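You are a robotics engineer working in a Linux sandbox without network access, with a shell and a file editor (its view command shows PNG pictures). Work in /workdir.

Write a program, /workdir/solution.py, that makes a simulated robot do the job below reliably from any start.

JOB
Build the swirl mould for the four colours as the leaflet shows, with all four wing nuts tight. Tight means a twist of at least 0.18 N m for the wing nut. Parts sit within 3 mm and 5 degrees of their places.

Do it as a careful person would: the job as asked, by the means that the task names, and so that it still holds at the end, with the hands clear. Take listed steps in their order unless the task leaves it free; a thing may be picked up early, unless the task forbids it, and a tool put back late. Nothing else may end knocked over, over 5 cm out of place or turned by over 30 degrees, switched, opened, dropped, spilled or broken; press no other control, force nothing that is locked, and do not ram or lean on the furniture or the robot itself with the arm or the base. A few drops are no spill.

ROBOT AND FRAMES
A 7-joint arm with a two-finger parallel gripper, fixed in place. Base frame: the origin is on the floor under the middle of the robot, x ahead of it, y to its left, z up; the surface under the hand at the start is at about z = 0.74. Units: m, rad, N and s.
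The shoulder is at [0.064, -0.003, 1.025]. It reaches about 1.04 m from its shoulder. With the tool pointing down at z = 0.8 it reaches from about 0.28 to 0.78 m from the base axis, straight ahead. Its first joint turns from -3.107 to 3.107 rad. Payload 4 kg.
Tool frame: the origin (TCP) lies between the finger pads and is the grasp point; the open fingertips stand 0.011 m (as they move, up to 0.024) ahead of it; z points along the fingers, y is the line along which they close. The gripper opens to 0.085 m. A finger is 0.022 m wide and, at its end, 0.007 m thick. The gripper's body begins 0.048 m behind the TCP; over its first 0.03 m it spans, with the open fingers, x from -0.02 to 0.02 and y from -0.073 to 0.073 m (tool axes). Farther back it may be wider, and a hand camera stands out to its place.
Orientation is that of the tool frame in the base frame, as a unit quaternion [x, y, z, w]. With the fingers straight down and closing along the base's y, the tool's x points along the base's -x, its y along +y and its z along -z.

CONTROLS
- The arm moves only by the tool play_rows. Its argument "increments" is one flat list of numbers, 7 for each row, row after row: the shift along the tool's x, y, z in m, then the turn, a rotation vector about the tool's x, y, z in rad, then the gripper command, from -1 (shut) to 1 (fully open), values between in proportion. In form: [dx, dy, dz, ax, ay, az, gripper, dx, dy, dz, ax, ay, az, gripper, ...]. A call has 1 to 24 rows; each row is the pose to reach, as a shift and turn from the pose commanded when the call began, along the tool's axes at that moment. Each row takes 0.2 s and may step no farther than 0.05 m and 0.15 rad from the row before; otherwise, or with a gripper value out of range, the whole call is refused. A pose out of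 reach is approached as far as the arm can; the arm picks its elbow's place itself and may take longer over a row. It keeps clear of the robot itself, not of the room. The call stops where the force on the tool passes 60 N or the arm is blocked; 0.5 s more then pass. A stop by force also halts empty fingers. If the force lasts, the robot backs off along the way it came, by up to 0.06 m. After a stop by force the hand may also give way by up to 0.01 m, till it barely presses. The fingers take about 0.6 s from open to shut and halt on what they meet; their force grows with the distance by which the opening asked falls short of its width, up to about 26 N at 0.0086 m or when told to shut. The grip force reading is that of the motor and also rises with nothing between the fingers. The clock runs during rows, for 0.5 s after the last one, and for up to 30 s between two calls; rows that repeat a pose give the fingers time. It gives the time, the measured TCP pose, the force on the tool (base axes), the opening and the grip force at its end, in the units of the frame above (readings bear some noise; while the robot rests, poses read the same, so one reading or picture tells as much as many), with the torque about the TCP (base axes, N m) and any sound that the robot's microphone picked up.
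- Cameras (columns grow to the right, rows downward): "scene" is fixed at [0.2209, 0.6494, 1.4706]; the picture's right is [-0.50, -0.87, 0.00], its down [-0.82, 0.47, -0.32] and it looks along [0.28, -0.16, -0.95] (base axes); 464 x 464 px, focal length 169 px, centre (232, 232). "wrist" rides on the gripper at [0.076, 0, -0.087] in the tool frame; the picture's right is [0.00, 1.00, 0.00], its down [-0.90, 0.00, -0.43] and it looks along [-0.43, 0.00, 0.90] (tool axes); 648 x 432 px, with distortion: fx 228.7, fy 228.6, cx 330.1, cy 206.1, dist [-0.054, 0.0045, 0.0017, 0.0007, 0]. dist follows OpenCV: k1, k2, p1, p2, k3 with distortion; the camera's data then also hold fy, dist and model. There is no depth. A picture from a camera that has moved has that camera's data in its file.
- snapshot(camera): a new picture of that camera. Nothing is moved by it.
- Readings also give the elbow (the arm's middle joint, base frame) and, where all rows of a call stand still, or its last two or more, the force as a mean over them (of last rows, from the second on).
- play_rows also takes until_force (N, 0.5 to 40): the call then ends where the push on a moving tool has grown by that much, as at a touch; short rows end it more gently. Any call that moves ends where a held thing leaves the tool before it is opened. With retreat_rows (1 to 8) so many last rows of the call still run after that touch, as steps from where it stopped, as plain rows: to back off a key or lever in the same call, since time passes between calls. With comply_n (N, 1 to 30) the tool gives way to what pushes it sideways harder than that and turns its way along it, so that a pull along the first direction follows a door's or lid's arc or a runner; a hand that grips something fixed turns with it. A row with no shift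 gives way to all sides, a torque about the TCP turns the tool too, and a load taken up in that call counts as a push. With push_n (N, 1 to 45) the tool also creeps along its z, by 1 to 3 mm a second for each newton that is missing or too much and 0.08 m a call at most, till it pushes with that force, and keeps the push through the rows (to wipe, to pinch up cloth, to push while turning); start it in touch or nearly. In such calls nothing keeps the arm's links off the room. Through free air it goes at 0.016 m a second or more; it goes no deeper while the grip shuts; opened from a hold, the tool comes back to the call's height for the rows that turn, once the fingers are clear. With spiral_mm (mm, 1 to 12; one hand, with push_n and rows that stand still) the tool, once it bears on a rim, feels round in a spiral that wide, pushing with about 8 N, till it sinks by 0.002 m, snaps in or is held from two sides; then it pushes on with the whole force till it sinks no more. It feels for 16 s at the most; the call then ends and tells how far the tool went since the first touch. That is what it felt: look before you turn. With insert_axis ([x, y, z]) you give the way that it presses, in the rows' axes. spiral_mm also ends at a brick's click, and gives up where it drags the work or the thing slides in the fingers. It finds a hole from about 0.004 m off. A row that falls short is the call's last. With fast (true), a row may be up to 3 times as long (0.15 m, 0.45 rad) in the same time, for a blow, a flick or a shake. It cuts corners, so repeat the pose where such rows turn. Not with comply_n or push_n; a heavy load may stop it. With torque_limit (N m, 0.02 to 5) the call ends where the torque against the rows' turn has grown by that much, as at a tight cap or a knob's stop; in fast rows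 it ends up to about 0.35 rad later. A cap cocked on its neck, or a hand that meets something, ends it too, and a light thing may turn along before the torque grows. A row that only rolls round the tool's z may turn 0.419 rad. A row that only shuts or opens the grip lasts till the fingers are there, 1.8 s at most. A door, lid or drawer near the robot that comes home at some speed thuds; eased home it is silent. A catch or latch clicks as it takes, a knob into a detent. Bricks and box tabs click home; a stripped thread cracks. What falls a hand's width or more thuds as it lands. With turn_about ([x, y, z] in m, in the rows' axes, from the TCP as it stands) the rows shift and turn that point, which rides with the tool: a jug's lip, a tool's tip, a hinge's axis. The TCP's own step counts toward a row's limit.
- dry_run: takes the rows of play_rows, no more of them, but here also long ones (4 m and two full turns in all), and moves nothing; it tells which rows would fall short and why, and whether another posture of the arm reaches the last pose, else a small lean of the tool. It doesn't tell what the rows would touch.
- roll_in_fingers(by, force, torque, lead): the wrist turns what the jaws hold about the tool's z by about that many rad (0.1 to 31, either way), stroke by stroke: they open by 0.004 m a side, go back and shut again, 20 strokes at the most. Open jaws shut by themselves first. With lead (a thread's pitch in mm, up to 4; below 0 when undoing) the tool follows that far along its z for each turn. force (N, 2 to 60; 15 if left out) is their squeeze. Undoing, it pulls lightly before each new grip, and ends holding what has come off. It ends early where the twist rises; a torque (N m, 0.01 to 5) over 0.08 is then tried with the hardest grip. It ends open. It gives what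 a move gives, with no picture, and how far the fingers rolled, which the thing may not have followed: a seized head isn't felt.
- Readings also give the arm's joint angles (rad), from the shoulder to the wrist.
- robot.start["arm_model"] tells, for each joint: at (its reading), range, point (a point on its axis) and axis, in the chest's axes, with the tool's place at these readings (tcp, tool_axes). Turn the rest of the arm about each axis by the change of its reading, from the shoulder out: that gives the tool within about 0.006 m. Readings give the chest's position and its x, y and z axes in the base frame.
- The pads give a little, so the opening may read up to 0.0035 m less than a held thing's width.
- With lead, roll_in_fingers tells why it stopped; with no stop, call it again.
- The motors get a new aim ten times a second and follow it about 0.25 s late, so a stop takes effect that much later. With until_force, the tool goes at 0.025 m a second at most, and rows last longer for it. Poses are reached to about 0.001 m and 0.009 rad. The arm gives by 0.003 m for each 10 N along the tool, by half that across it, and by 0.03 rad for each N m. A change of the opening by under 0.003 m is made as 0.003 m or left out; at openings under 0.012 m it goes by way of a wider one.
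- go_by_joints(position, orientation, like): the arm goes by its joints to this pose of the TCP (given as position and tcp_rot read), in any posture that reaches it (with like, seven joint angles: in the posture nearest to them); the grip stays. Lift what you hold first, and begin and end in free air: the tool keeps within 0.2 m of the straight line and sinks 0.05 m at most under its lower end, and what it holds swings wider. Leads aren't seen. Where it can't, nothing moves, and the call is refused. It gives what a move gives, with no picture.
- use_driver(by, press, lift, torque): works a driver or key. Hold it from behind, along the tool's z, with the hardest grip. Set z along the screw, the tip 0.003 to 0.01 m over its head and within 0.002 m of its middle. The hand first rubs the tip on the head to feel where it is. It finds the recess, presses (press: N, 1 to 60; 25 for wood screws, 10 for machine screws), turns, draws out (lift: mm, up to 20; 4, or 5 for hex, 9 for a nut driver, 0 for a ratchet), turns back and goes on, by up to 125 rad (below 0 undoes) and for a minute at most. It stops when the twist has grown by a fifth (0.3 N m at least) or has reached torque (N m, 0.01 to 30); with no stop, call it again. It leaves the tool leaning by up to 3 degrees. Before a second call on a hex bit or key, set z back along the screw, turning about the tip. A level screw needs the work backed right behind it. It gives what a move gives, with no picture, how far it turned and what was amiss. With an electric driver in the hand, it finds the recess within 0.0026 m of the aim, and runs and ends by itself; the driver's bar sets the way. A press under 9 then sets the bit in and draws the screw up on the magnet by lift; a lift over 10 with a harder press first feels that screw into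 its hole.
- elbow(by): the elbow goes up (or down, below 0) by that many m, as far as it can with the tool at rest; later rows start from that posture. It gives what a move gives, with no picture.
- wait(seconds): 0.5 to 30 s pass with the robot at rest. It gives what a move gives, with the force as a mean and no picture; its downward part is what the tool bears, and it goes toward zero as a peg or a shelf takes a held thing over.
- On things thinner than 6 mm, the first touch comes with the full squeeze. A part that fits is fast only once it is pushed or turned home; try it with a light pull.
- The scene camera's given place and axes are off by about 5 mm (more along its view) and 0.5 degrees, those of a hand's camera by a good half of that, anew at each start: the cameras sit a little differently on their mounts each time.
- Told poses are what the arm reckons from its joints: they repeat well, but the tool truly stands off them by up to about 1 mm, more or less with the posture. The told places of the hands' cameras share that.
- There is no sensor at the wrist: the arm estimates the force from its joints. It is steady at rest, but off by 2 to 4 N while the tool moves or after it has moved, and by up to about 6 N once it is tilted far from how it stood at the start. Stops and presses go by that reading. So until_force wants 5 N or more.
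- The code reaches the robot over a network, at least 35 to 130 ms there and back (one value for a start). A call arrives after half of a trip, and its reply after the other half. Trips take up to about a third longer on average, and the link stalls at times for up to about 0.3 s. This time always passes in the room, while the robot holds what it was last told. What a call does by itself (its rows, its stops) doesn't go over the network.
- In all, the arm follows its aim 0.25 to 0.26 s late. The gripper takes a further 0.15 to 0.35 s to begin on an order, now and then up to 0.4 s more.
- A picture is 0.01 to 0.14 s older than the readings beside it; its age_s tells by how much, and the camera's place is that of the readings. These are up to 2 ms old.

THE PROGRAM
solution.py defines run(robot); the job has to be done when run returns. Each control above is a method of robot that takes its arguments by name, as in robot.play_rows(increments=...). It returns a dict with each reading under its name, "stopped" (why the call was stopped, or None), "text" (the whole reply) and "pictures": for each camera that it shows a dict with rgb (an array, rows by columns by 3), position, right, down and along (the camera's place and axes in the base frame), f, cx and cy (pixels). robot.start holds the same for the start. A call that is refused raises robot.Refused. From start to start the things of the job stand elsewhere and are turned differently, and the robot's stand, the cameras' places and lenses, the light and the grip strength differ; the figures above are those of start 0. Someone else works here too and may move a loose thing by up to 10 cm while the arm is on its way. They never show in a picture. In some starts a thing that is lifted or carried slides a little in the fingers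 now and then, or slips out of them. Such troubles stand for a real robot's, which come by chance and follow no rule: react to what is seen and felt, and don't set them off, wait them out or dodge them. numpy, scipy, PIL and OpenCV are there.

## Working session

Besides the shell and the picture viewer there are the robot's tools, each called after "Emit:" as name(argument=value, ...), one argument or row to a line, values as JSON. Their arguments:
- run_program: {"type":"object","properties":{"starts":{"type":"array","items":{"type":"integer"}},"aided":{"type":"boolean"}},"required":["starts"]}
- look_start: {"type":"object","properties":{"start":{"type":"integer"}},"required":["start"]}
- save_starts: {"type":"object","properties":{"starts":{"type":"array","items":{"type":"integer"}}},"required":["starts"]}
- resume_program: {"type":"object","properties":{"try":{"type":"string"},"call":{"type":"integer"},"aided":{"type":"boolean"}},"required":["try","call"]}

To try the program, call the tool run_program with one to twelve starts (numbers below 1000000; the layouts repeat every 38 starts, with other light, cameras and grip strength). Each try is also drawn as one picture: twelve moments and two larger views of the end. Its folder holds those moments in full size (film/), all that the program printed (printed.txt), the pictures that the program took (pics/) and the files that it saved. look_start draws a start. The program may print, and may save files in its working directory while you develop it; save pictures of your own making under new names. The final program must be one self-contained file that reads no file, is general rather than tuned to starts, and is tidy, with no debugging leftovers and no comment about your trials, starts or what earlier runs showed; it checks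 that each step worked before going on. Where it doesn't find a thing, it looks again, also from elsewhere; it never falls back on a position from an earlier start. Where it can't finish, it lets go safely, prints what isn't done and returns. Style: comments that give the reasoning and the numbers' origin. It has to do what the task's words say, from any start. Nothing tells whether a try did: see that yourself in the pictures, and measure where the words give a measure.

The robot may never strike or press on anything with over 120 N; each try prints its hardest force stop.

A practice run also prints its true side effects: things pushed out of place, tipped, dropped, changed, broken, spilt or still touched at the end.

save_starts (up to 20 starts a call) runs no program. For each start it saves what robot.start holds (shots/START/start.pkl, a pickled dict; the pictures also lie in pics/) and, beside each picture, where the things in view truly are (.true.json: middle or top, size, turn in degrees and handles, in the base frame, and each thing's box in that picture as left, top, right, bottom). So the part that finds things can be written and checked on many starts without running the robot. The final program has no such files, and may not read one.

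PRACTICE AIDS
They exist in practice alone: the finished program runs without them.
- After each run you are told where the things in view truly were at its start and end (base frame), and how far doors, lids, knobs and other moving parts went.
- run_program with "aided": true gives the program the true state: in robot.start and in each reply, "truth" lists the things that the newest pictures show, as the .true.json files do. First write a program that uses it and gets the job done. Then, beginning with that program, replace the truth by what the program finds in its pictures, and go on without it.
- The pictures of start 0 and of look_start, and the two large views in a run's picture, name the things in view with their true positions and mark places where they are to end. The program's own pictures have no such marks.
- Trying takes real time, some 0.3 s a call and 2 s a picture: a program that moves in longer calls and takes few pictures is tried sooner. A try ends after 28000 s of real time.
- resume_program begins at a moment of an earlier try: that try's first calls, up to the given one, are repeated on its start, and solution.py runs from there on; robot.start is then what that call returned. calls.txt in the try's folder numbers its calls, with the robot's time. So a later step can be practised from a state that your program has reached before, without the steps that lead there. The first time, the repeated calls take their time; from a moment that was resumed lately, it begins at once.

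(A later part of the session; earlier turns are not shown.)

```bash
cd /workdir; cat src/45_find.py
```

```text
# ---------------------------------------------------------------------------
# Finding: colour tells roughly where a thing is, then its edges tell exactly.
# ---------------------------------------------------------------------------

# Colours count against the table's wood, which takes out the light and the camera's cast.
# Each is log(R/G) and log(G/B), how far the two may be off, and the range of log(G).
TINTS = {
    "wood": (0.0, 0.0, 0.16, -1.0, 0.4),
    "slate": (-0.33, -0.48, 0.09, -0.9, -0.08),
    "paper": (-0.17, -0.28, 0.11, -0.05, 1.0),
    "grey": (-0.22, -0.37, 0.09, -0.15, 0.3),
    "white": (-0.19, -0.32, 0.11, 0.15, 1.0),
    "steel": (-0.19, -0.32, 0.11, -0.35, 1.0),
    "neutral": (-0.19, -0.32, 0.2, -9, 9),
    "black": (-0.19, -0.32, 0.13, -1.6, -0.45),
    "pink": (0.42, -0.55, 0.3, -1.6, 0.4),
    "teal": (-1.4, -0.36, 0.75, -1.6, 0.5),
    "brass": (0.08, 0.75, 0.55, -1.2, 0.8),
}
COLOURED = ("pink", "teal", "brass")  # these show on shaded sides as well; the others on lit tops only
LAYER = 6 * MM


def colours(picture):
    light = np.log(cv2.GaussianBlur(picture.rgb, (0, 0), 0.6) + 4)
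    return np.dstack([light[..., 0] - light[..., 1], light[..., 1] - light[..., 2], light[..., 1]])


def wood_colour(pictures):
    """The wood is by far the largest warm-coloured thing in view."""
    pixels = np.vstack([colours(picture)[::3, ::3].reshape(-1, 3) for picture in pictures])
    return np.median(pixels[np.all((pixels[:, :2] > (0.08, 0.15)) & (pixels[:, :2] < (0.6, 0.75)), axis=1)], axis=0)


def likeness(colour, tint):
    """How much each pixel looks like a tint, from 0 to 1. "bare" is wood or board, and "edge" is any contrast.

    "rim of" a tint is where that tint ends.
    """
    if tint.startswith("rim of "):
        return cv2.blur(cv2.morphologyEx(likeness(colour, tint.split()[-1]), cv2.MORPH_GRADIENT, None), (3, 3))
    if tint == "something":
        return 1 - likeness(colour, "bare")
    if tint == "bare":
        return np.maximum(likeness(colour, "wood"), likeness(colour, "slate"))
    if tint == "edge":
        light = np.exp(colour[..., 2])
        slope = np.hypot(*np.gradient(light)) / (light + 0.25)
        return slope / (slope + 0.06)
    red, yellow, width, darkest, brightest = TINTS[tint]
    off = np.hypot(colour[..., 0] - red, colour[..., 1] - yellow) / width
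    lit = np.minimum(colour[..., 2] - darkest, brightest - colour[..., 2]) / 0.15 + 0.5
    return np.clip(lit, 0, 1) / (1 + off**6)


def probes(shape, T):
    """What a shape should show from above, as (tint, points): its colour, its upper edges, and the ground beside it."""
    points, normals = shape.faces.transpose(1, 0, 2)
    inner = carry(T, points[normals @ T[2, :3] > (-0.5 if shape.tint in COLOURED else 0.5)])
    points, _, one, other = (shape.edges[shape.radii == 0] @ T[:3, :3].T).transpose(1, 0, 2)
    points, out = points + T[:3, 3], (one + other) * (1, 1, 0)
    upper = points[np.maximum(one[:, 2], other[:, 2]) > 0.5]
    outer = (points + max(4, shape.step * 0.7) * MM * unit(out))[np.linalg.norm(out, axis=1) > 0.3]
    outer = outer[(apart(outer, placed(shape.boxes, T)) > 2 * MM) & (outer[:, 2] > inner[:, 2].min() - 10 * MM)]
    ground = "wood" if shape.tint == "slate" else "bare"
    random = np.random.default_rng(0)
    return [(tint, random.permutation(points)[:70]) for tint, points in ((shape.tint, inner), ("edge", upper), (ground, outer))]


def outline_map(picture, boxes):
    """For each pixel, the height of the highest of the boxes that it may show, or 0."""
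    tops = np.zeros(picture.rgb.shape[:2], np.float32)
    for ends in sorted(corners(boxes).reshape(-1, 8, 3), key=lambda ends: ends[:, 2].max()):
        outline = cv2.convexHull(np.rint(picture.project((ends[:, None] + ends) / 2)).astype(np.int32).reshape(-1, 2))
        cv2.fillConvexPoly(tops, outline, ends[:, 2].max())
        cv2.polylines(tops, [outline], True, ends[:, 2].max(), 3)
    return tops


class Survey:
    """Pictures of one area from several sides, less what known things account for in them."""

    def __init__(self, pictures, wood, area, half, cell):
        self.pictures, self.area, self.half, self.cell = pictures, at_height(area, 0), np.array(half), cell
        self.colours = [(colours(picture) - own).astype(np.float32)
                        for picture, own in zip(pictures, np.broadcast_to(wood, (len(pictures), 3)))]
        # A pixel that is accounted for tells only about places above the thing that it shows.
        self.tops = [np.pad(outline_map(picture, picture.hand[:-3])[2:-2, 2:-2] * 2, 2, constant_values=2) for picture in pictures]
        self.open = [np.float32(tops == 0) for tops in self.tops]
        self.images = {}
        grid = np.stack(np.meshgrid(*(np.arange(-h, h, cell) for h in half), [0], indexing="ij"), -1)[:, :, 0]
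        self.floor = carry(self.area, grid)

    def cover(self, boxes, tint=None):
        """Accounts for the pixels where these boxes are; given their tint, only for those that show it, as things may lie on them."""
        self.images = {}
        for picture, colour, mask, tops in zip(self.pictures, self.colours, self.open, self.tops):
            own = outline_map(picture, boxes)
            shown = (own > 0) * (likeness(colour, tint) if tint else 1)
            mask *= 1 - shown
            np.maximum(tops, own * (shown > 0.1), out=tops)

    def confine(self):
        """Leaves out what is grey beyond the area: floor and walls have the colours of steel and of the mould."""
        rim = np.vstack([self.floor[0], self.floor[:, -1], self.floor[-1, ::-1], self.floor[::-1, 0]]) + TABLE * UP
        for picture, colour, mask, tops in zip(self.pictures, self.colours, self.open, self.tops):
            beyond = cv2.fillPoly(np.ones_like(mask), [np.rint(picture.project(rim)).astype(np.int32)], 0)
            mask *= 1 - beyond * likeness(colour, "neutral")
            np.maximum(tops, beyond * 2, out=tops)
        return self

    def vote(self, tint, pixels, heights):
        """In what share of the pictures points at these pixels and heights show a tint. Unseen ones count as undecided."""
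        if tint not in self.images:
            self.images[tint] = [np.float32(likeness(colour, tint) * mask) for colour, mask in zip(self.colours, self.open)]
        shown, seen = 0.1, 0.3
        for *images, where in zip(self.images[tint], self.open, self.tops, pixels):
            votes, mask, tops = (sample(image, where) for image in images)
            shown, seen = shown + votes, seen + np.maximum(mask, tops < heights)
        return shown / seen

    def share(self, tint, points):
        return self.vote(tint, (picture.project(points[None]) for picture in self.pictures), points[:, 2])[0]

    def layer(self, tint, height):
        """The share all over the area at one height. The projection is smooth, so every fourth cell is enough for it."""
        coarse = cv2.resize(self.floor, None, fx=0.25, fy=0.25) + height * UP
        pixels = (cv2.resize(np.float32(picture.project(coarse)), self.floor.shape[1::-1]) for picture in self.pictures)
        return self.vote(tint, pixels, float(height))

    def score(self, shape, T):
        return np.mean([self.share(tint, points).mean() for tint, points in probes(shape, T)])

    def search(self, shape, lying, count):
        """The best places for a shape that lies so, over all shifts and turns on the table: (score, pose) pairs."""
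        sets = probes(shape, lying)
        points = np.vstack([points for _, points in sets])
        weights = np.hstack([np.full(len(points), 1 / len(points) / len(sets), np.float32) for _, points in sets])
        keys = [(tint, round(z / LAYER)) for tint, points in sets for z in points[:, 2]]
        layers = sorted(set(keys))
        layer = np.array([layers.index(key) for key in keys])
        centre = points[np.argmin(np.linalg.norm(sets[0][1] - sets[0][1].mean(0), axis=1))] * (1, 1, 0)
        size = np.linalg.norm((points - centre)[:, :2], axis=1).max()
        rim = int(size / self.cell) + 2
        volume = np.pad([self.layer(tint, points[layer == i, 2].mean()) for i, (tint, _) in enumerate(layers)],
                        ((0, 0), (rim, rim), (rim, rim)))
        stride = max(1, round(shape.step * 0.6 * MM / self.cell))
        cells = np.argwhere(volume[np.unique(layer[:len(sets[0][1])])].max(0)[::stride, ::stride] > 0.4) * stride
        yaws = np.linspace(0, 2 * np.pi, max(24, int(6 * size / stride / self.cell)), endpoint=False)
        scores = np.zeros((len(cells), len(yaws)))
        for i, yaw in enumerate(yaws):
            steps = np.rint(carry(turn_z(yaw), points - centre)[:, :2] / self.cell).astype(int)
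            offsets = (layer * volume.shape[1] + steps[:, 0]) * volume.shape[2] + steps[:, 1]
            scores[:, i] = volume.take((cells @ (volume.shape[2], 1))[:, None] + offsets) @ weights
        found = []
        while len(found) < count and scores.max(initial=0) > 0.05:
            best, i = np.unravel_index(scores.argmax(), scores.shape)
            spot = self.area @ shift(*((cells[best] - rim) * self.cell - self.half))
            found.append((scores[best, i], spot @ turn_z(yaws[i]) @ pose(-centre) @ lying))
            scores[np.linalg.norm(cells - cells[best], axis=1) * self.cell < 0.02] = 0
        return found

    def without(self, boxes, tint):
        rest = copy.copy(self)
        rest.open, rest.tops = copy.deepcopy((self.open, self.tops))
        rest.cover(boxes, tint)
        return rest

    def hunt(self, shape, cue, others):
        """Likely poses of a shape at any tilt and height, the best first.

        Many random poses each climb towards where all pictures show the shape's colour and edges. The laggards drop out.
        """
        size, origin = np.array([self.cell, self.cell, 3 * MM]), np.r_[-self.half, TABLE]
        tint, edge = (np.pad(np.dstack([self.layer(tint, z) for z in np.arange(TABLE, TABLE + 0.18, size[2])]), 1)
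                      for tint in (shape.tint, cue))
        # What a part hides seems to have its colour, but the part can't be inside something else.
        cells = np.argwhere(tint > 0.4)
        tint[tuple(cells[apart(carry(self.area, origin + (cells - 1) * size), others) < 0].T)] = 0
        edge *= ndimage.maximum_filter(tint, 3)
        cells = np.argwhere((tint > 0.6) & (edge > 0.3))
        if not len(cells):
            return []
        random, centre = np.random.default_rng(0), middle(shape, np.eye(4))
        rims, _, one, other = random.permutation(shape.edges)[:60].transpose(1, 0, 2)
        points = np.vstack([rims, random.permutation(shape.faces[:, 0])[:20], (rims + 8 * MM * unit(one + other))[:20]]) - centre
        length = np.linalg.norm(points, axis=1).max()

        def merit(places, turns):
            """The colour has to fill the shape, and to end where it does."""
            cloud = np.float32(turns.as_matrix() / size[:, None]) @ np.float32(points.T) + np.float32((places - origin) / size + 1.5)[..., None]
            at = np.ravel_multi_index(tuple(cloud.astype(int).transpose(1, 0, 2)), tint.shape, mode="clip")
            return tint.take(at[:, :-20]).mean(1) - 0.4 * tint.take(at[:, -20:]).mean(1) + 2 * edge.take(at[:, :60]).mean(1)

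        def merits(places, turns):
            """Many poses are rated in batches, to save memory."""
            return np.hstack([merit(places[i:i + 2000], turns[i:i + 2000]) for i in range(0, len(turns), 2000)])

        turns = Rotation.random(40000, random)
        places = origin + (random.choice(cells, len(turns)) - 1) * size - turns.apply(random.choice(points[:60], len(turns)))
        scores = merits(places, turns)
        for scale, climbers in zip(np.geomspace(1, 0.15, 16), np.geomspace(800, 40, 16).astype(int)):
            best = leaders(scores, np.rint(places / (2 * length)), climbers).repeat(10000 // climbers)
            # Each try varies only some of the six freedoms, since a long thing is far better fixed in some than in others.
            change = random.normal(0, scale, (len(best), 6)) * random.random((len(best), 6)) ** 3
            change[::len(best) // climbers] = 0
            places, turns = places[best] + turns[best].apply(change[:, :3]) * 0.4 * length, turns[best] * Rotation.from_rotvec(change[:, 3:])
            scores = merits(places, turns).reshape(climbers, -1)
            best = scores.argmax(1) + np.arange(climbers) * scores.shape[1]
            places, turns, scores = places[best], turns[best], scores.max(1)
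        return [self.area @ pose(places[i], turns[i].as_rotvec()) @ pose(-centre) for i in np.argsort(-scores)]


def leaders(scores, groups, count):
    """Indices of the best scores. Each counts for less the more there are ahead of it in its group, so that no place takes all."""
    order = np.argsort(-scores)[:20 * count]
    ahead = Counter()
    handicap = []
    for group in map(tuple, groups[order]):
        handicap.append(ahead[group] / count)
        ahead[group] += 1
    return order[np.argsort(handicap - scores[order])[:count]]


def lowest(shape, T):
    return carry(T, shape.edges[:, 0])[:, 2].min()


def resting(shape, T, height=TABLE):
    """T raised or lowered till the shape's lowest point is at this height."""
    return moved(T, (height - lowest(shape, T)) * UP)


def middle(shape, T):
    return carry(T, (corners(shape.boxes).min(0) + corners(shape.boxes).max(0)) / 2)


def about_middle(shape, T, turn):
    """T turned about the shape's middle by a rotation vector in the outer frame."""
    return pose(middle(shape, T), turn) @ pose(-middle(shape, T)) @ T


def farthest(shape, A, B):
    """How far a shape's corners lie apart at most between two poses."""
    points = corners(shape.boxes)
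    return np.linalg.norm(carry(A, points) - carry(B, points), axis=1).max()


# Heights come from pictures taken a few cm apart, so they are less sure than places.
HEIGHT_ERROR = 4.5 * MM


def settled(shape, T, ground):
    """Most things lie flat on the ground, and bars on rails as high as a board."""
    axis = T[:3, np.argmax(np.abs(T[2, :3]))]
    for option in (about_middle(shape, T, np.cross(axis * np.sign(axis[2]), UP)), T):
        on_rails = shape is BAR and lowest(shape, option) > ground + BOARD_TOP * MM / 2
        option = resting(shape, option, ground + on_rails * BOARD_TOP * MM)
        if farthest(shape, T, option) < HEIGHT_ERROR and gap(T, option)[1] < 6 * DEG:
            return option
    return T


def spread(side, up, tilt, turn):
    """How far a pose may be off, from mm and degrees."""
    return np.array([side * MM, side * MM, up * MM, tilt * DEG, tilt * DEG, turn * DEG])


def lying(shape, *turns):
    """Poses of a shape, turned about its length by so many degrees, halfway between table and board."""
    return [resting(shape, turn_x(turn * DEG), TABLE + BOARD_TOP * MM / 2) for turn in turns]


# How many there are of each thing, how they may lie, and how far off their colour may put them.
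# Large things come first, as they hide small ones.
Kind = namedtuple("Kind", "count poses spread")
KINDS = {
    LEAFLET: Kind(1, [shift(z=TABLE + 3 * MM) @ turn_x(55 * DEG)], spread(8, 1, 0.5, 2)),
    BASE: Kind(1, [shift(z=TABLE)], spread(4, 0.3, 0.05, 1.5)),
    WALL: Kind(2, lying(WALL, 0, 90, -90), spread(4, 4, 1, 1.5)),
    DIVIDER: Kind(3, lying(DIVIDER, 0, 90, -90), spread(4, 4, 1, 1.5)),
    END: Kind(2, lying(END, 0, 90, -90), spread(4, 4, 1.5, 4)),
    PIN: Kind(2, lying(PIN, 0, 90), spread(3, 4, 2, 3)),
    COMB: Kind(1, lying(COMB, 0, 90, 180), spread(4, 4, 2, 3)),
    BAR: Kind(2, [shift(z=TABLE + 0.016)] + lying(BAR, 0), spread(4, 4, 1.5, 3)),
    NUT: Kind(4, lying(NUT, 0, 90, 118), spread(3, 4, 8, 10)),
}
BOARDS = Kind(2, [shift(z=TABLE)], spread(5, 0.3, 0.05, 2))
FALLEN = spread(4, 4, 5, 4)
Sighting = namedtuple("Sighting", "merit pose")
# Colour score plus edge support. Real things come to 1.0 or more, mostly to 1.3; chance matches to 0.95 or less.
CONVINCING, CLEAR = 0.98, 1.25
LIKELY = 0.8  # enough till the camera is calibrated, as fewer edges match before that


def sighting(survey, shape, T, others, play):
    """A fit near T and its merit. A few edges match anywhere, and nothing lies inside the table or another thing."""
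    one = fit(shape, T, survey.pictures, others, play)
    points = carry(one.pose, shape.edges[:, 0])
    buried = min(np.mean(apart(points + lift * UP, others) < -2 * MM) for lift in (0, HEIGHT_ERROR - 2 * MM))
    if shape in SEATS and (points[:, 2].min() < TABLE - HEIGHT_ERROR - 2 * MM or buried > 0.25 and shape is not PIN):
        return Sighting(0, one.pose)
    return Sighting(one.support * min(1, one.count / 100) + survey.score(shape, one.pose), one.pose)


def turned_over(shape, T):
    """The other three ways that a shape's body can fill the same place."""
    centre = shape.boxes[0, 3] if shape is DIVIDER else middle(shape, np.eye(4))
    return [T @ pose(centre, np.pi * axis) @ pose(-centre) for axis in np.eye(3)]


def right_way_round(shape, T, pictures, others):
    """Only their grooves tell the two sides of a wall or an end apart. Grooves out of sight count as undecided."""
    def shown(T):
        one = fit(shape.grooves, T, pictures, others, spread(0.3, 0.3, 0.1, 0.1), search=0)
        return (one.support * one.count + 3) / (one.count + 10)

    return max((T, T @ turn_z(np.pi)), key=shown) if shape.grooves else T


def find(survey, shape, kind, others, hints=(), enough=CONVINCING):
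    """Poses of up to kind.count things of one shape, the clearest first. Hints are places where one was seen before."""
    def new(T):
        return all(clearance(placed(shape.boxes, T), placed(shape.boxes, old)) > (-MM if shape is not DIVIDER else -2.5 * MM)
                   and np.linalg.norm(middle(shape, T) - middle(shape, old)) > 5 * MM for old in found)

    def best_with(poses, play):
        sightings.extend(sighting(survey, shape, T, others, play) for T in poses)
        return max((seen for seen in sightings if new(seen.pose)), key=lambda seen: seen.merit, default=Sighting(0, None))

    def variants(seen):
        return [seen.pose, *turned_over(shape, seen.pose)] if seen.merit else []

    guesses = [guess for T in kind.poses for guess in survey.search(shape, T, 6 * kind.count)]
    guesses = [T for _, T in sorted(guesses, key=lambda guess: -guess[0])]
    found, sightings, hunted = [], [], set()
    best_with(hints, kind.spread)
    # One thing gives rise to many guesses, so they are tried a few at a time, and weeded after each find.
    for _ in range(kind.count + 1):
        best = best_with([about_middle(shape, T, turn * UP) for T in guesses[:4] for turn in (0, np.pi)], kind.spread)
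        if shape in SEATS:
            best = best_with(variants(best), FALLEN)
            for cue in ("rim of " + shape.tint, "edge"):
                if best.merit < CLEAR and (cue, len(found)) not in hunted:  # it may have fallen, and lie in any way
                    hunted.add((cue, len(found)))
                    rest = survey.without(np.vstack([NO_BOXES] + [placed(shape.boxes, T) for T in found]), shape.tint)
                    best = best_with(variants(best_with(rest.hunt(shape, cue, others), FALLEN)), FALLEN)
        found += [best.pose] if best.merit > enough else []
        guesses = [T for T in guesses[4:] if new(T)]
        if len(found) == kind.count:
            break
    return found
```

```bash
cd /workdir; cat src/65_stock.py src/80_builder.py src/90_run.py
```

```text
# ---------------------------------------------------------------------------
# Taking stock: from a round of pictures to the things on the table.
# ---------------------------------------------------------------------------

# The share of its edges that a thing shows where the fit has it: mostly over 0.6, by chance 0.3 or so.
# Less will do for the mould and for a part in the fingers, which are known to be there.
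SEEN, GLIMPSED = 0.5, 0.38


def find_table(pictures, wood):
    """The pose of the table's top, with x pointing away from the robot: where its outline takes in the most wood."""
    survey = Survey(pictures, wood, shift(*SHOULDER[:2]), (1.5, 1.5), 5 * MM)
    share = survey.layer("wood", TABLE)
    gain = np.float32((share > 0.6) - 0.05 * (share < 0.2))
    centre = len(gain) // 2

    def best_place(yaw):
        turned = cv2.warpAffine(gain, cv2.getRotationMatrix2D((centre, centre), -yaw, 1), gain.shape)
        means = cv2.blur(turned, np.rint(2 * TABLE_HALF[::-1] / survey.cell).astype(int), borderType=cv2.BORDER_CONSTANT)[centre:]
        ahead, aside = np.unravel_index(means.argmax(), means.shape)
        return means.max(), survey.area @ turn_z(yaw * DEG) @ shift(ahead * survey.cell, (aside - centre) * survey.cell, TABLE)

    wooden, T = max(map(best_place, np.arange(-180, 180, 0.5)), key=lambda place: place[0])
    if wooden < 0.15:
        raise Trouble("the table is not in sight")
    return T


def table_survey(world, pictures, wood):
    return Survey(pictures, wood, world.table, TABLE_HALF - (5 * MM, 40 * MM), 3 * MM).confine()


def joined(things, T):
    """Several things as one shape with its origin at T."""
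    whole = Shape("mould", "something", 6)
    for thing in things:
        local = inv(T) @ thing.pose
        edges, faces = thing.shape.edges @ local[:3, :3].T, thing.shape.faces @ local[:3, :3].T
        edges[:, 0] += local[:3, 3]
        faces[:, 0] += local[:3, 3]
        whole.edges, whole.faces = np.vstack([whole.edges, edges]), np.vstack([whole.faces, faces])
        whole.radii = np.append(whole.radii, thing.shape.radii)
        whole.boxes = whole.cores = np.vstack([whole.cores, placed(thing.shape.cores, local)])
    return whole


def account_for(survey, things):
    for shape in {thing.shape for thing in things}:
        boxes = np.vstack([thing.boxes for thing in things if thing.shape is shape])
        if shape is LEAFLET:  # its pictures have the colours of all the parts, and its sheet curls
            boxes[:, 4] += 8 * MM
            survey.cover(boxes)
        else:
            survey.cover(boxes, "steel" if shape is WALL else shape.tint)  # in the shade, white is as dark as steel


def find_mould(survey, world, enough=CONVINCING):
    """Finds the base, or the mould as far as it is built."""
    built = world.built()
    shape = joined(built, world.base.pose) if len(built) > 1 else BASE
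    found = find(survey, shape, KINDS[BASE], world.boxes(*built), [thing.pose for thing in world.all_of(BASE)], enough)
    if not found:
        raise Trouble("the mould is not in sight")
    if not built:
        world.things.append(Thing(BASE, found[0], np.eye(4)))
    world.move_mould(min(found[0], found[0] @ turn_z(np.pi), key=lambda T: gap(T, world.base.pose)[1]))


def find_board(survey, world, shape, parts, hints):
    """The boards look alike, either way round. The parts in its holders, on the +x half, tell which is which."""
    def evidence(T):
        places = [carry(inv(T), thing.pose[:3, 3]) for thing in world.loose(*parts)]
        return (sum(0 < x < BOARD_HALF[0] and abs(y) < BOARD_HALF[1] for x, y, _ in places)
                + sum(farthest(shape, T, hint) < 0.03 for hint in hints))

    slabs = find(survey, shape, BOARDS, world.boxes(), hints)
    if slabs:
        world.things.append(Thing(shape, max((T @ turn_z(turn) for T in slabs for turn in (0, np.pi)), key=evidence)))
        survey.cover(world.things[-1].boxes)


def take_stock(world, pictures, wood):
    """Finds everything anew. Only what is built in is remembered, and a wall on end whose edges still show.

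    The top of such a wall is out of the pictures, so its colour can't lead to it.
    """
    survey = table_survey(world, pictures, wood)
    before = {shape: [thing.pose for thing in world.loose(shape)] for shape in (*KINDS, WALL_BOARD, DIVIDER_BOARD)}
    world.things = world.built() + [
        wall for wall in world.loose(WALL) if abs(wall.pose[2, 0]) > 0.9
        and fit(WALL, wall.pose, pictures, world.boxes(wall), KINDS[WALL].spread).support > GLIMPSED]
    for shape, kind in KINDS.items():
        missing = kind.count - len(world.all_of(shape))
        if shape is BASE:
            find_mould(survey, world)
        elif missing:
            poses = find(survey, shape, kind._replace(count=missing), world.boxes(), before[shape])
            world.things += [Thing(shape, T) for T in poses]
        account_for(survey, world.built() if shape is BASE else world.loose(shape))
    for shape, parts in ((DIVIDER_BOARD, [DIVIDER]), (WALL_BOARD, [END, PIN])):
        find_board(survey, world, shape, parts, before[shape])
    # Now that it is known what hides what, each fit is worth doing again.
    for thing in world.loose(*SEATS):
        again = fit(thing.shape, thing.pose, pictures, world.boxes(thing), KINDS[thing.shape].spread, search=0)
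        thing.pose = settled(thing.shape, again.pose, world.under(thing))
    # What is left over is the cloth, or a part that wasn't recognised. The boards' rims are too thin to count.
    survey.cover(world.boxes(*world.all_of(WALL_BOARD, DIVIDER_BOARD)))
    odd = survey.layer("something", TABLE + 5 * MM) > 0.65
    spots = survey.floor[cv2.erode(odd.astype(np.uint8), np.ones((3, 3))) > 0]
    spots = np.unique(np.rint(spots / 0.02), axis=0) * 0.02 + TABLE * UP
    world.clutter = np.vstack([NO_BOXES] + [placed(box((-12, 12), (-12, 12), (0, 30)), pose(spot)) for spot in spots])


def fit_seated(world, thing, pictures):
    """Fits a part within the play of its seat. A nut on its stud may stand at any turn and height."""
    seat, others = world.base.pose @ thing.seat, world.boxes(thing)
    if thing.shape is not NUT:
        return fit(thing.shape, nearest_like(thing.shape, seat, thing.pose), pictures, others, spread(0.7, 0.05, 0.05, 0.4), search=4)
    return max((fit(NUT, seat @ pose(z * MM * UP, spin * DEG * UP), pictures, others, spread(0.5, 2, 1, 10), search=5)
                for z in (0, 3, 6) for spin in range(0, 180, 20)), key=lambda one: one.support)


def find_again(world, thing, pictures, wood):
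    """Finds one loose part in close pictures, whichever way it lies."""
    shape, others = thing.shape, world.boxes(thing)
    reach = np.ptp(corners(shape.boxes), axis=0).max() / 2 + 0.025
    survey = Survey(pictures, wood, pose(middle(shape, thing.pose)), (reach, reach), shape.step / 2 * MM)
    account_for(survey, [other for other in world.all_of(*KINDS) if other is not thing])
    found = find(survey, shape, KINDS[shape]._replace(count=1), others, [thing.pose])
    if not found or any(clearance(placed(shape.boxes, found[0]), other.boxes) < -2 * MM
                        for other in world.loose(shape) if other is not thing):
        raise Trouble(f"the {shape.name} is not where it was")
    thing.pose = fit(shape, found[0], pictures, others, KINDS[shape].spread, search=3).pose
    thing.pose = right_way_round(shape, settled(shape, thing.pose, world.under(thing)), pictures, others)


# ---------------------------------------------------------------------------
# The job: look round, then one step after the other, each planned from what was last seen.
# ---------------------------------------------------------------------------


class Builder(Hands):
    def __init__(self, robot):
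        super().__init__(robot)
        self.rounds = 0
        self.setbacks = 0  # since a part was last built in
        self.random = np.random.default_rng(0)
        self.wood = None
        self.overview = []  # pictures that show where the table ends

    def find_table(self):
        """First sight of the table. The hand starts rolled close to its stop, so it turns the short way."""
        azimuth, radius, height = to_polar(self.arm.tcp)[:3]
        self.go(from_polar(azimuth, radius, max(height, LOOKOUT), np.sign(self.arm.reply["joint angles"][6]) * np.pi / 2))
        scene = self.robot.snapshot(camera="scene")["pictures"]["scene"]
        self.overview += [Picture(scene, self.arm.tcp, self.arm.opening, inv(self.arm.tcp) @ camera_place(scene)), self.look()]
        self.world = World(find_table(self.overview, [wood_colour([picture]) for picture in self.overview]))

    def sweep(self, radius, height, roll):
        """Pictures along an arc over the table, drawn in where the room's walls are near. Each round has other places."""
        obstacles = self.world.obstacles()
        turns = np.linspace(-52, 52, 6) + (-7, 0, 7)[self.rounds % 3]
        azimuths = np.minimum(heading(self.world.table[:3, 0]) + turns * DEG, LEFTMOST)
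        pictures = []
        for azimuth in azimuths[::1 if to_polar(self.arm.tcp)[0] < azimuths.mean() else -1]:
            options = (from_polar(azimuth, drawn_in, height, roll) for drawn_in in np.arange(radius, 0.33, -0.03))
            for T in options:
                if joints(T) is not None and clearance(placed(hand(WIDEST), T), obstacles, 0.06) > 0.05:
                    self.travel(T, WIDEST)
                    pictures.append(self.look())
                    break
        return pictures

    def look_round(self):
        """Two sweeps, with the camera on either side of the hand, and from them all that is on the table.

        If something is missing, or a look round hasn't helped, two more sweeps look behind things.
        """
        self.right_shoulder()
        if not self.world:
            self.find_table()
        world, first = self.world, not self.world.things
        height = LOOKOUT if first else LOOKOUT - 0.07
        roll = np.copysign(np.pi / 2, to_polar(self.arm.tcp)[3])
        self.rounds += 1
        pictures = []
        for radius, roll in ((0.42, roll), (0.62, -roll)):
            pictures += self.sweep(radius, height, roll)
            if not pictures:
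                raise Trouble("there is no room to look round")
            if first:
                self.wood = wood_colour(pictures)
                world.table = find_table(self.overview + pictures,
                                         [wood_colour([picture]) for picture in self.overview] + [self.wood] * len(pictures))
        if first:
            find_mould(table_survey(world, pictures, self.wood), world, LIKELY)
            self.mount = calibrate(pictures, self.mount, at_height(world.base.pose, TABLE))
            for picture in pictures:
                picture.set_mount(self.mount)
        take_stock(world, pictures, self.wood)
        if self.setbacks > 2 or any(len(world.all_of(shape)) < kind.count for shape, kind in KINDS.items()):
            pictures += self.sweep(0.64, LOOKOUT, 0)
            self.rounds += 1
            pictures += self.sweep(0.52, LOOKOUT - 0.05, -roll)
            take_stock(world, pictures, self.wood)

    def holds_on(self, thing, choice):
        """What failed once might fail again, so setbacks bring some chance into the holds' costs."""
        return [Hold(grasp, take._replace(cost=take.cost + self.random.uniform(0, min(0.3 * self.setbacks, 2))))
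                for grasp, take in holds_for(thing.shape, thing.pose, self.world.obstacles(thing), choice)]

    def spots_for(self, thing):
        """Free spots, the best first; after setbacks, others first."""
        spots = free_spots(self.world, thing)
        return list(np.roll(spots, -(self.setbacks // 2), axis=0))

    def look_into_seat(self, shape, seat):
        """A part that was lost over its seat may have dropped in."""
        world, self.doubt = self.world, None
        thing = Thing(shape, world.base.pose @ seat, seat)
        pictures = self.look_closely(thing)
        twins = [other for other in world.loose(shape) if clearance(other.boxes, thing.boxes) < 0]
        world.things = [other for other in world.things if other not in twins]
        self.locate_mould(pictures)
        found = fit_seated(world, thing, pictures)
        thing.pose = found.pose
        world.things += [thing] if found.support > SEEN + 0.1 else twins

    def carry_on(self, thing, holds, seats, urgent=False):
        """Brings a part into the first of these seats that it can, or else to a free spot. Tells if it found a way."""
        moves = ((best_fitting(self.world, thing, holds, seat), seat) for seat in seats)
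        move, seat = next((option for option in moves if option[0]), (None, None))
        move = move or best_set_down(self.world, thing, holds, self.spots_for(thing), urgent)
        if not move:
            return False
        if not self.held:
            self.take(thing, move)
            self.lift(PULL_OUT)
            self.leave_brink()
        if seat is not None:
            self.build_in(seat, move.leave)
        elif thing.shape is DIVIDER and move.leave.part[2, 2] > 0.9:
            self.stand_in_holders(move.leave)
        else:
            self.set_down(move.leave)
        self.setbacks += bool(seats) and seat is None
        return True

    def handle(self, thing, seats, urgent=False):
        """Has a close look at a loose part and moves it on, by a usual hold if one will do. Tells if it found a way."""
        find_again(self.world, thing, self.look_closely(thing), self.wood)
        return any(self.carry_on(thing, self.holds_on(thing, choice(thing.shape)), seats, urgent)
                   for choice in (GRASPS.get, odd_grasps))

    def next_part(self, shape):
        """Moves one part of this kind on, after whatever has fallen on the mould or on that part."""
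        world = self.world
        pairs, seats = pairing(world, shape), open_seats(world, shape)
        if self.setbacks > 2:
            pairs = [pairs[i] for i in self.random.permutation(len(pairs))]
        fallen = lying_on_mould(world) + [other for thing, _ in pairs for other in lying_on(world, thing)]
        queue = {thing: seats if thing.shape is shape else [] for thing in fallen}
        queue.update({thing: [seat] + seats for thing, seat in pairs if thing not in fallen})
        if any(self.handle(thing, its_seats, thing in fallen) for thing, its_seats in queue.items()):
            return
        if not any(self.make_room(thing) for thing in queue):
            raise Trouble(f"no {shape.name} is found that can be taken")
        self.setbacks += 1

    def make_room(self, thing):
        """Takes away a part that keeps the hand from this one, or else shoves this one clear. Tells if it found a way."""
        if any(self.handle(other, []) for other in blocking(self.world, thing)):
            return True
        path = best_shove(self.world, thing, self.random)
        if path:
            self.shove(thing, *path)
        return bool(path)

    def see_to_held(self, seats):
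        """A part that is still in the hand after a trouble gets one more try. Then it is set down, to be taken anew."""
        self.retries += 1
        if self.retries <= 2:
            self.locate_held(self.look())
            self.grasp = self.grasp._replace(pose=inv(self.grip))
            if self.carry_on(self.held, [Hold(self.grasp, Stop(0, None, None))], seats if self.retries == 1 else []):
                return
        name = self.held.shape.name
        self.put_down()
        raise Trouble(f"the {name} had to be put down")

    def haul(self, path):
        """Slides the mould along a path by its first wall."""
        world = self.world
        wall = world.built(WALL)[0]
        obstacles = world.obstacles(wall, world.base)
        moves = []
        for grasp, take in holds_for(WALL, wall.pose, obstacles, GRASPS[WALL] + HAUL_GRASPS):
            leave = best_stop((path[-1] @ inv(path[0]) @ take.part)[None], grasp, 0.01, obstacles)
            moves += [Move(grasp.cost + take.cost + leave.cost, grasp, take, leave)] if leave else []
        if not moves:
            raise Trouble("the mould can't be held to slide it")
        move = min(moves, key=lambda move: move.cost)
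        self.take(wall, move)
        self.held = None
        tool = inv(path[0]) @ self.arm.aim
        self.arm.play([T @ tool for T in path], until_force=25)
        world.move_mould(self.arm.tcp @ inv(tool))
        self.let_go(move.leave.opening)
        self.locate_mould([self.look()], [wall])

    def step(self):
        """Does the next thing that is to be done. Tells if there was one."""
        world, shape = self.world, due(self.world)
        if self.held:
            self.see_to_held(open_seats(world, shape) if self.held.shape is shape else [])
            return True
        if self.doubt:
            self.look_into_seat(*self.doubt)
            return True
        for nut in world.built(NUT):
            if not nut.tight:
                self.screw_down(nut)
                return True
        if shape is None:
            return False
        # The small parts may lie where the mould has to pass, or where its walls would keep the hand from them.
        path = haul_path(world, world.loose(COMB, NUT))
        world.keep_out = site(path)
        for thing in world.loose(COMB, BAR, NUT) if shape in (WALL, PIN) else []:
            thing.cleared = thing.cleared or not crowded(world, thing)
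            if not thing.cleared and holds_for(thing.shape, thing.pose, world.obstacles(thing)):
                thing.cleared = True
                if self.handle(thing, []):
                    return True
        if len(path) > 1 and len(world.built()) > 1:
            self.haul(haul_path(world, []))
        else:
            self.next_part(shape)
        return True

    def back_off(self):
        """From wherever a step ended, out into free air."""
        arm = self.arm
        if self.held and not self.holding():
            arm.set_jaws(0)
            if arm.opening < 1.5 * MM:  # half of the thinnest part
                self.held, self.among_things = None, arm.tcp[2, 3] < OVERHEAD
        if self.held and self.held.shape is NUT and self.doubt and self.stuck():
            self.held = None
        if not self.held and self.among_things:
            arm.set_jaws(self.release)
            arm.go(arm.aim @ shift(z=-STAND_OFF), step=0.02)
            self.among_things = False
        rows = climb(arm.aim, TABLE + 0.22, 0.6)
        if gap(rows[0], rows[-1])[0] > MM:
            arm.play(rows_along(rows, 0.02))

    def progress(self):
        return sum(1 + thing.tight for thing in self.world.built()) if self.world else 0

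    def finish(self):
        """Puts down what is still held, clears the hand, and tells what isn't done."""
        try:
            self.back_off()
            if self.held:
                self.put_down()
                self.back_off()
        except Trouble as trouble:
            print(f"The hand may not be clear: {trouble}.")
        left = [f"{count} {shape.name}(s) to put in" for shape in SEATS
                if (count := len(open_seats(self.world, shape) if self.world else SEATS[shape]))]
        left += ["a nut to tighten" for nut in (self.world.built(NUT) if self.world else []) if not nut.tight]
        print("Not done: " + ", ".join(left) + "." if left else "The mould is built and its four nuts are tight.")

    def put_down(self):
        """The last resort for a held part, however it sits in the fingers: down on a free spot, by feel."""
        height = OVERHEAD + np.linalg.norm(corners(placed(self.held.shape.boxes, self.grip)), axis=1).max()
        self.follow(rows_along(climb(self.arm.aim, height, 0.6)))
        for turn, spot in itertools.product((to_polar(self.arm.aim)[3:], [0]), self.spots_for(self.held)):
            top, bottom = (from_polar(*to_polar(pose(spot))[:2], z, *turn) for z in (height, TABLE))
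            if all(joints(T) is not None for T in (top, bottom)):
                self.travel(top)
                self.arm.go(bottom, step=CREEP, until_force=TOUCH)
                self.let_go(self.release)
                return
        raise Trouble(f"there is no room for the {self.held.shape.name}")


# Troubles come by chance, and most are over after one more look. So many in a row with no part built in are not.
MOST_SETBACKS = 16


def run(robot):
    builder = Builder(robot)
    record, lost = 0, True
    while builder.setbacks < MOST_SETBACKS:
        try:
            if lost:
                builder.back_off()
            if lost and not builder.held:  # a part that is carried round might fall anywhere
                builder.look_round()
                lost = False
            if not builder.step():
                break
        except Trouble as trouble:
            print(f"Setback: {trouble}.")
            builder.setbacks, lost = builder.setbacks + 1, True
        if builder.progress() > record:
            record, builder.setbacks = builder.progress(), 0
    builder.finish()
```

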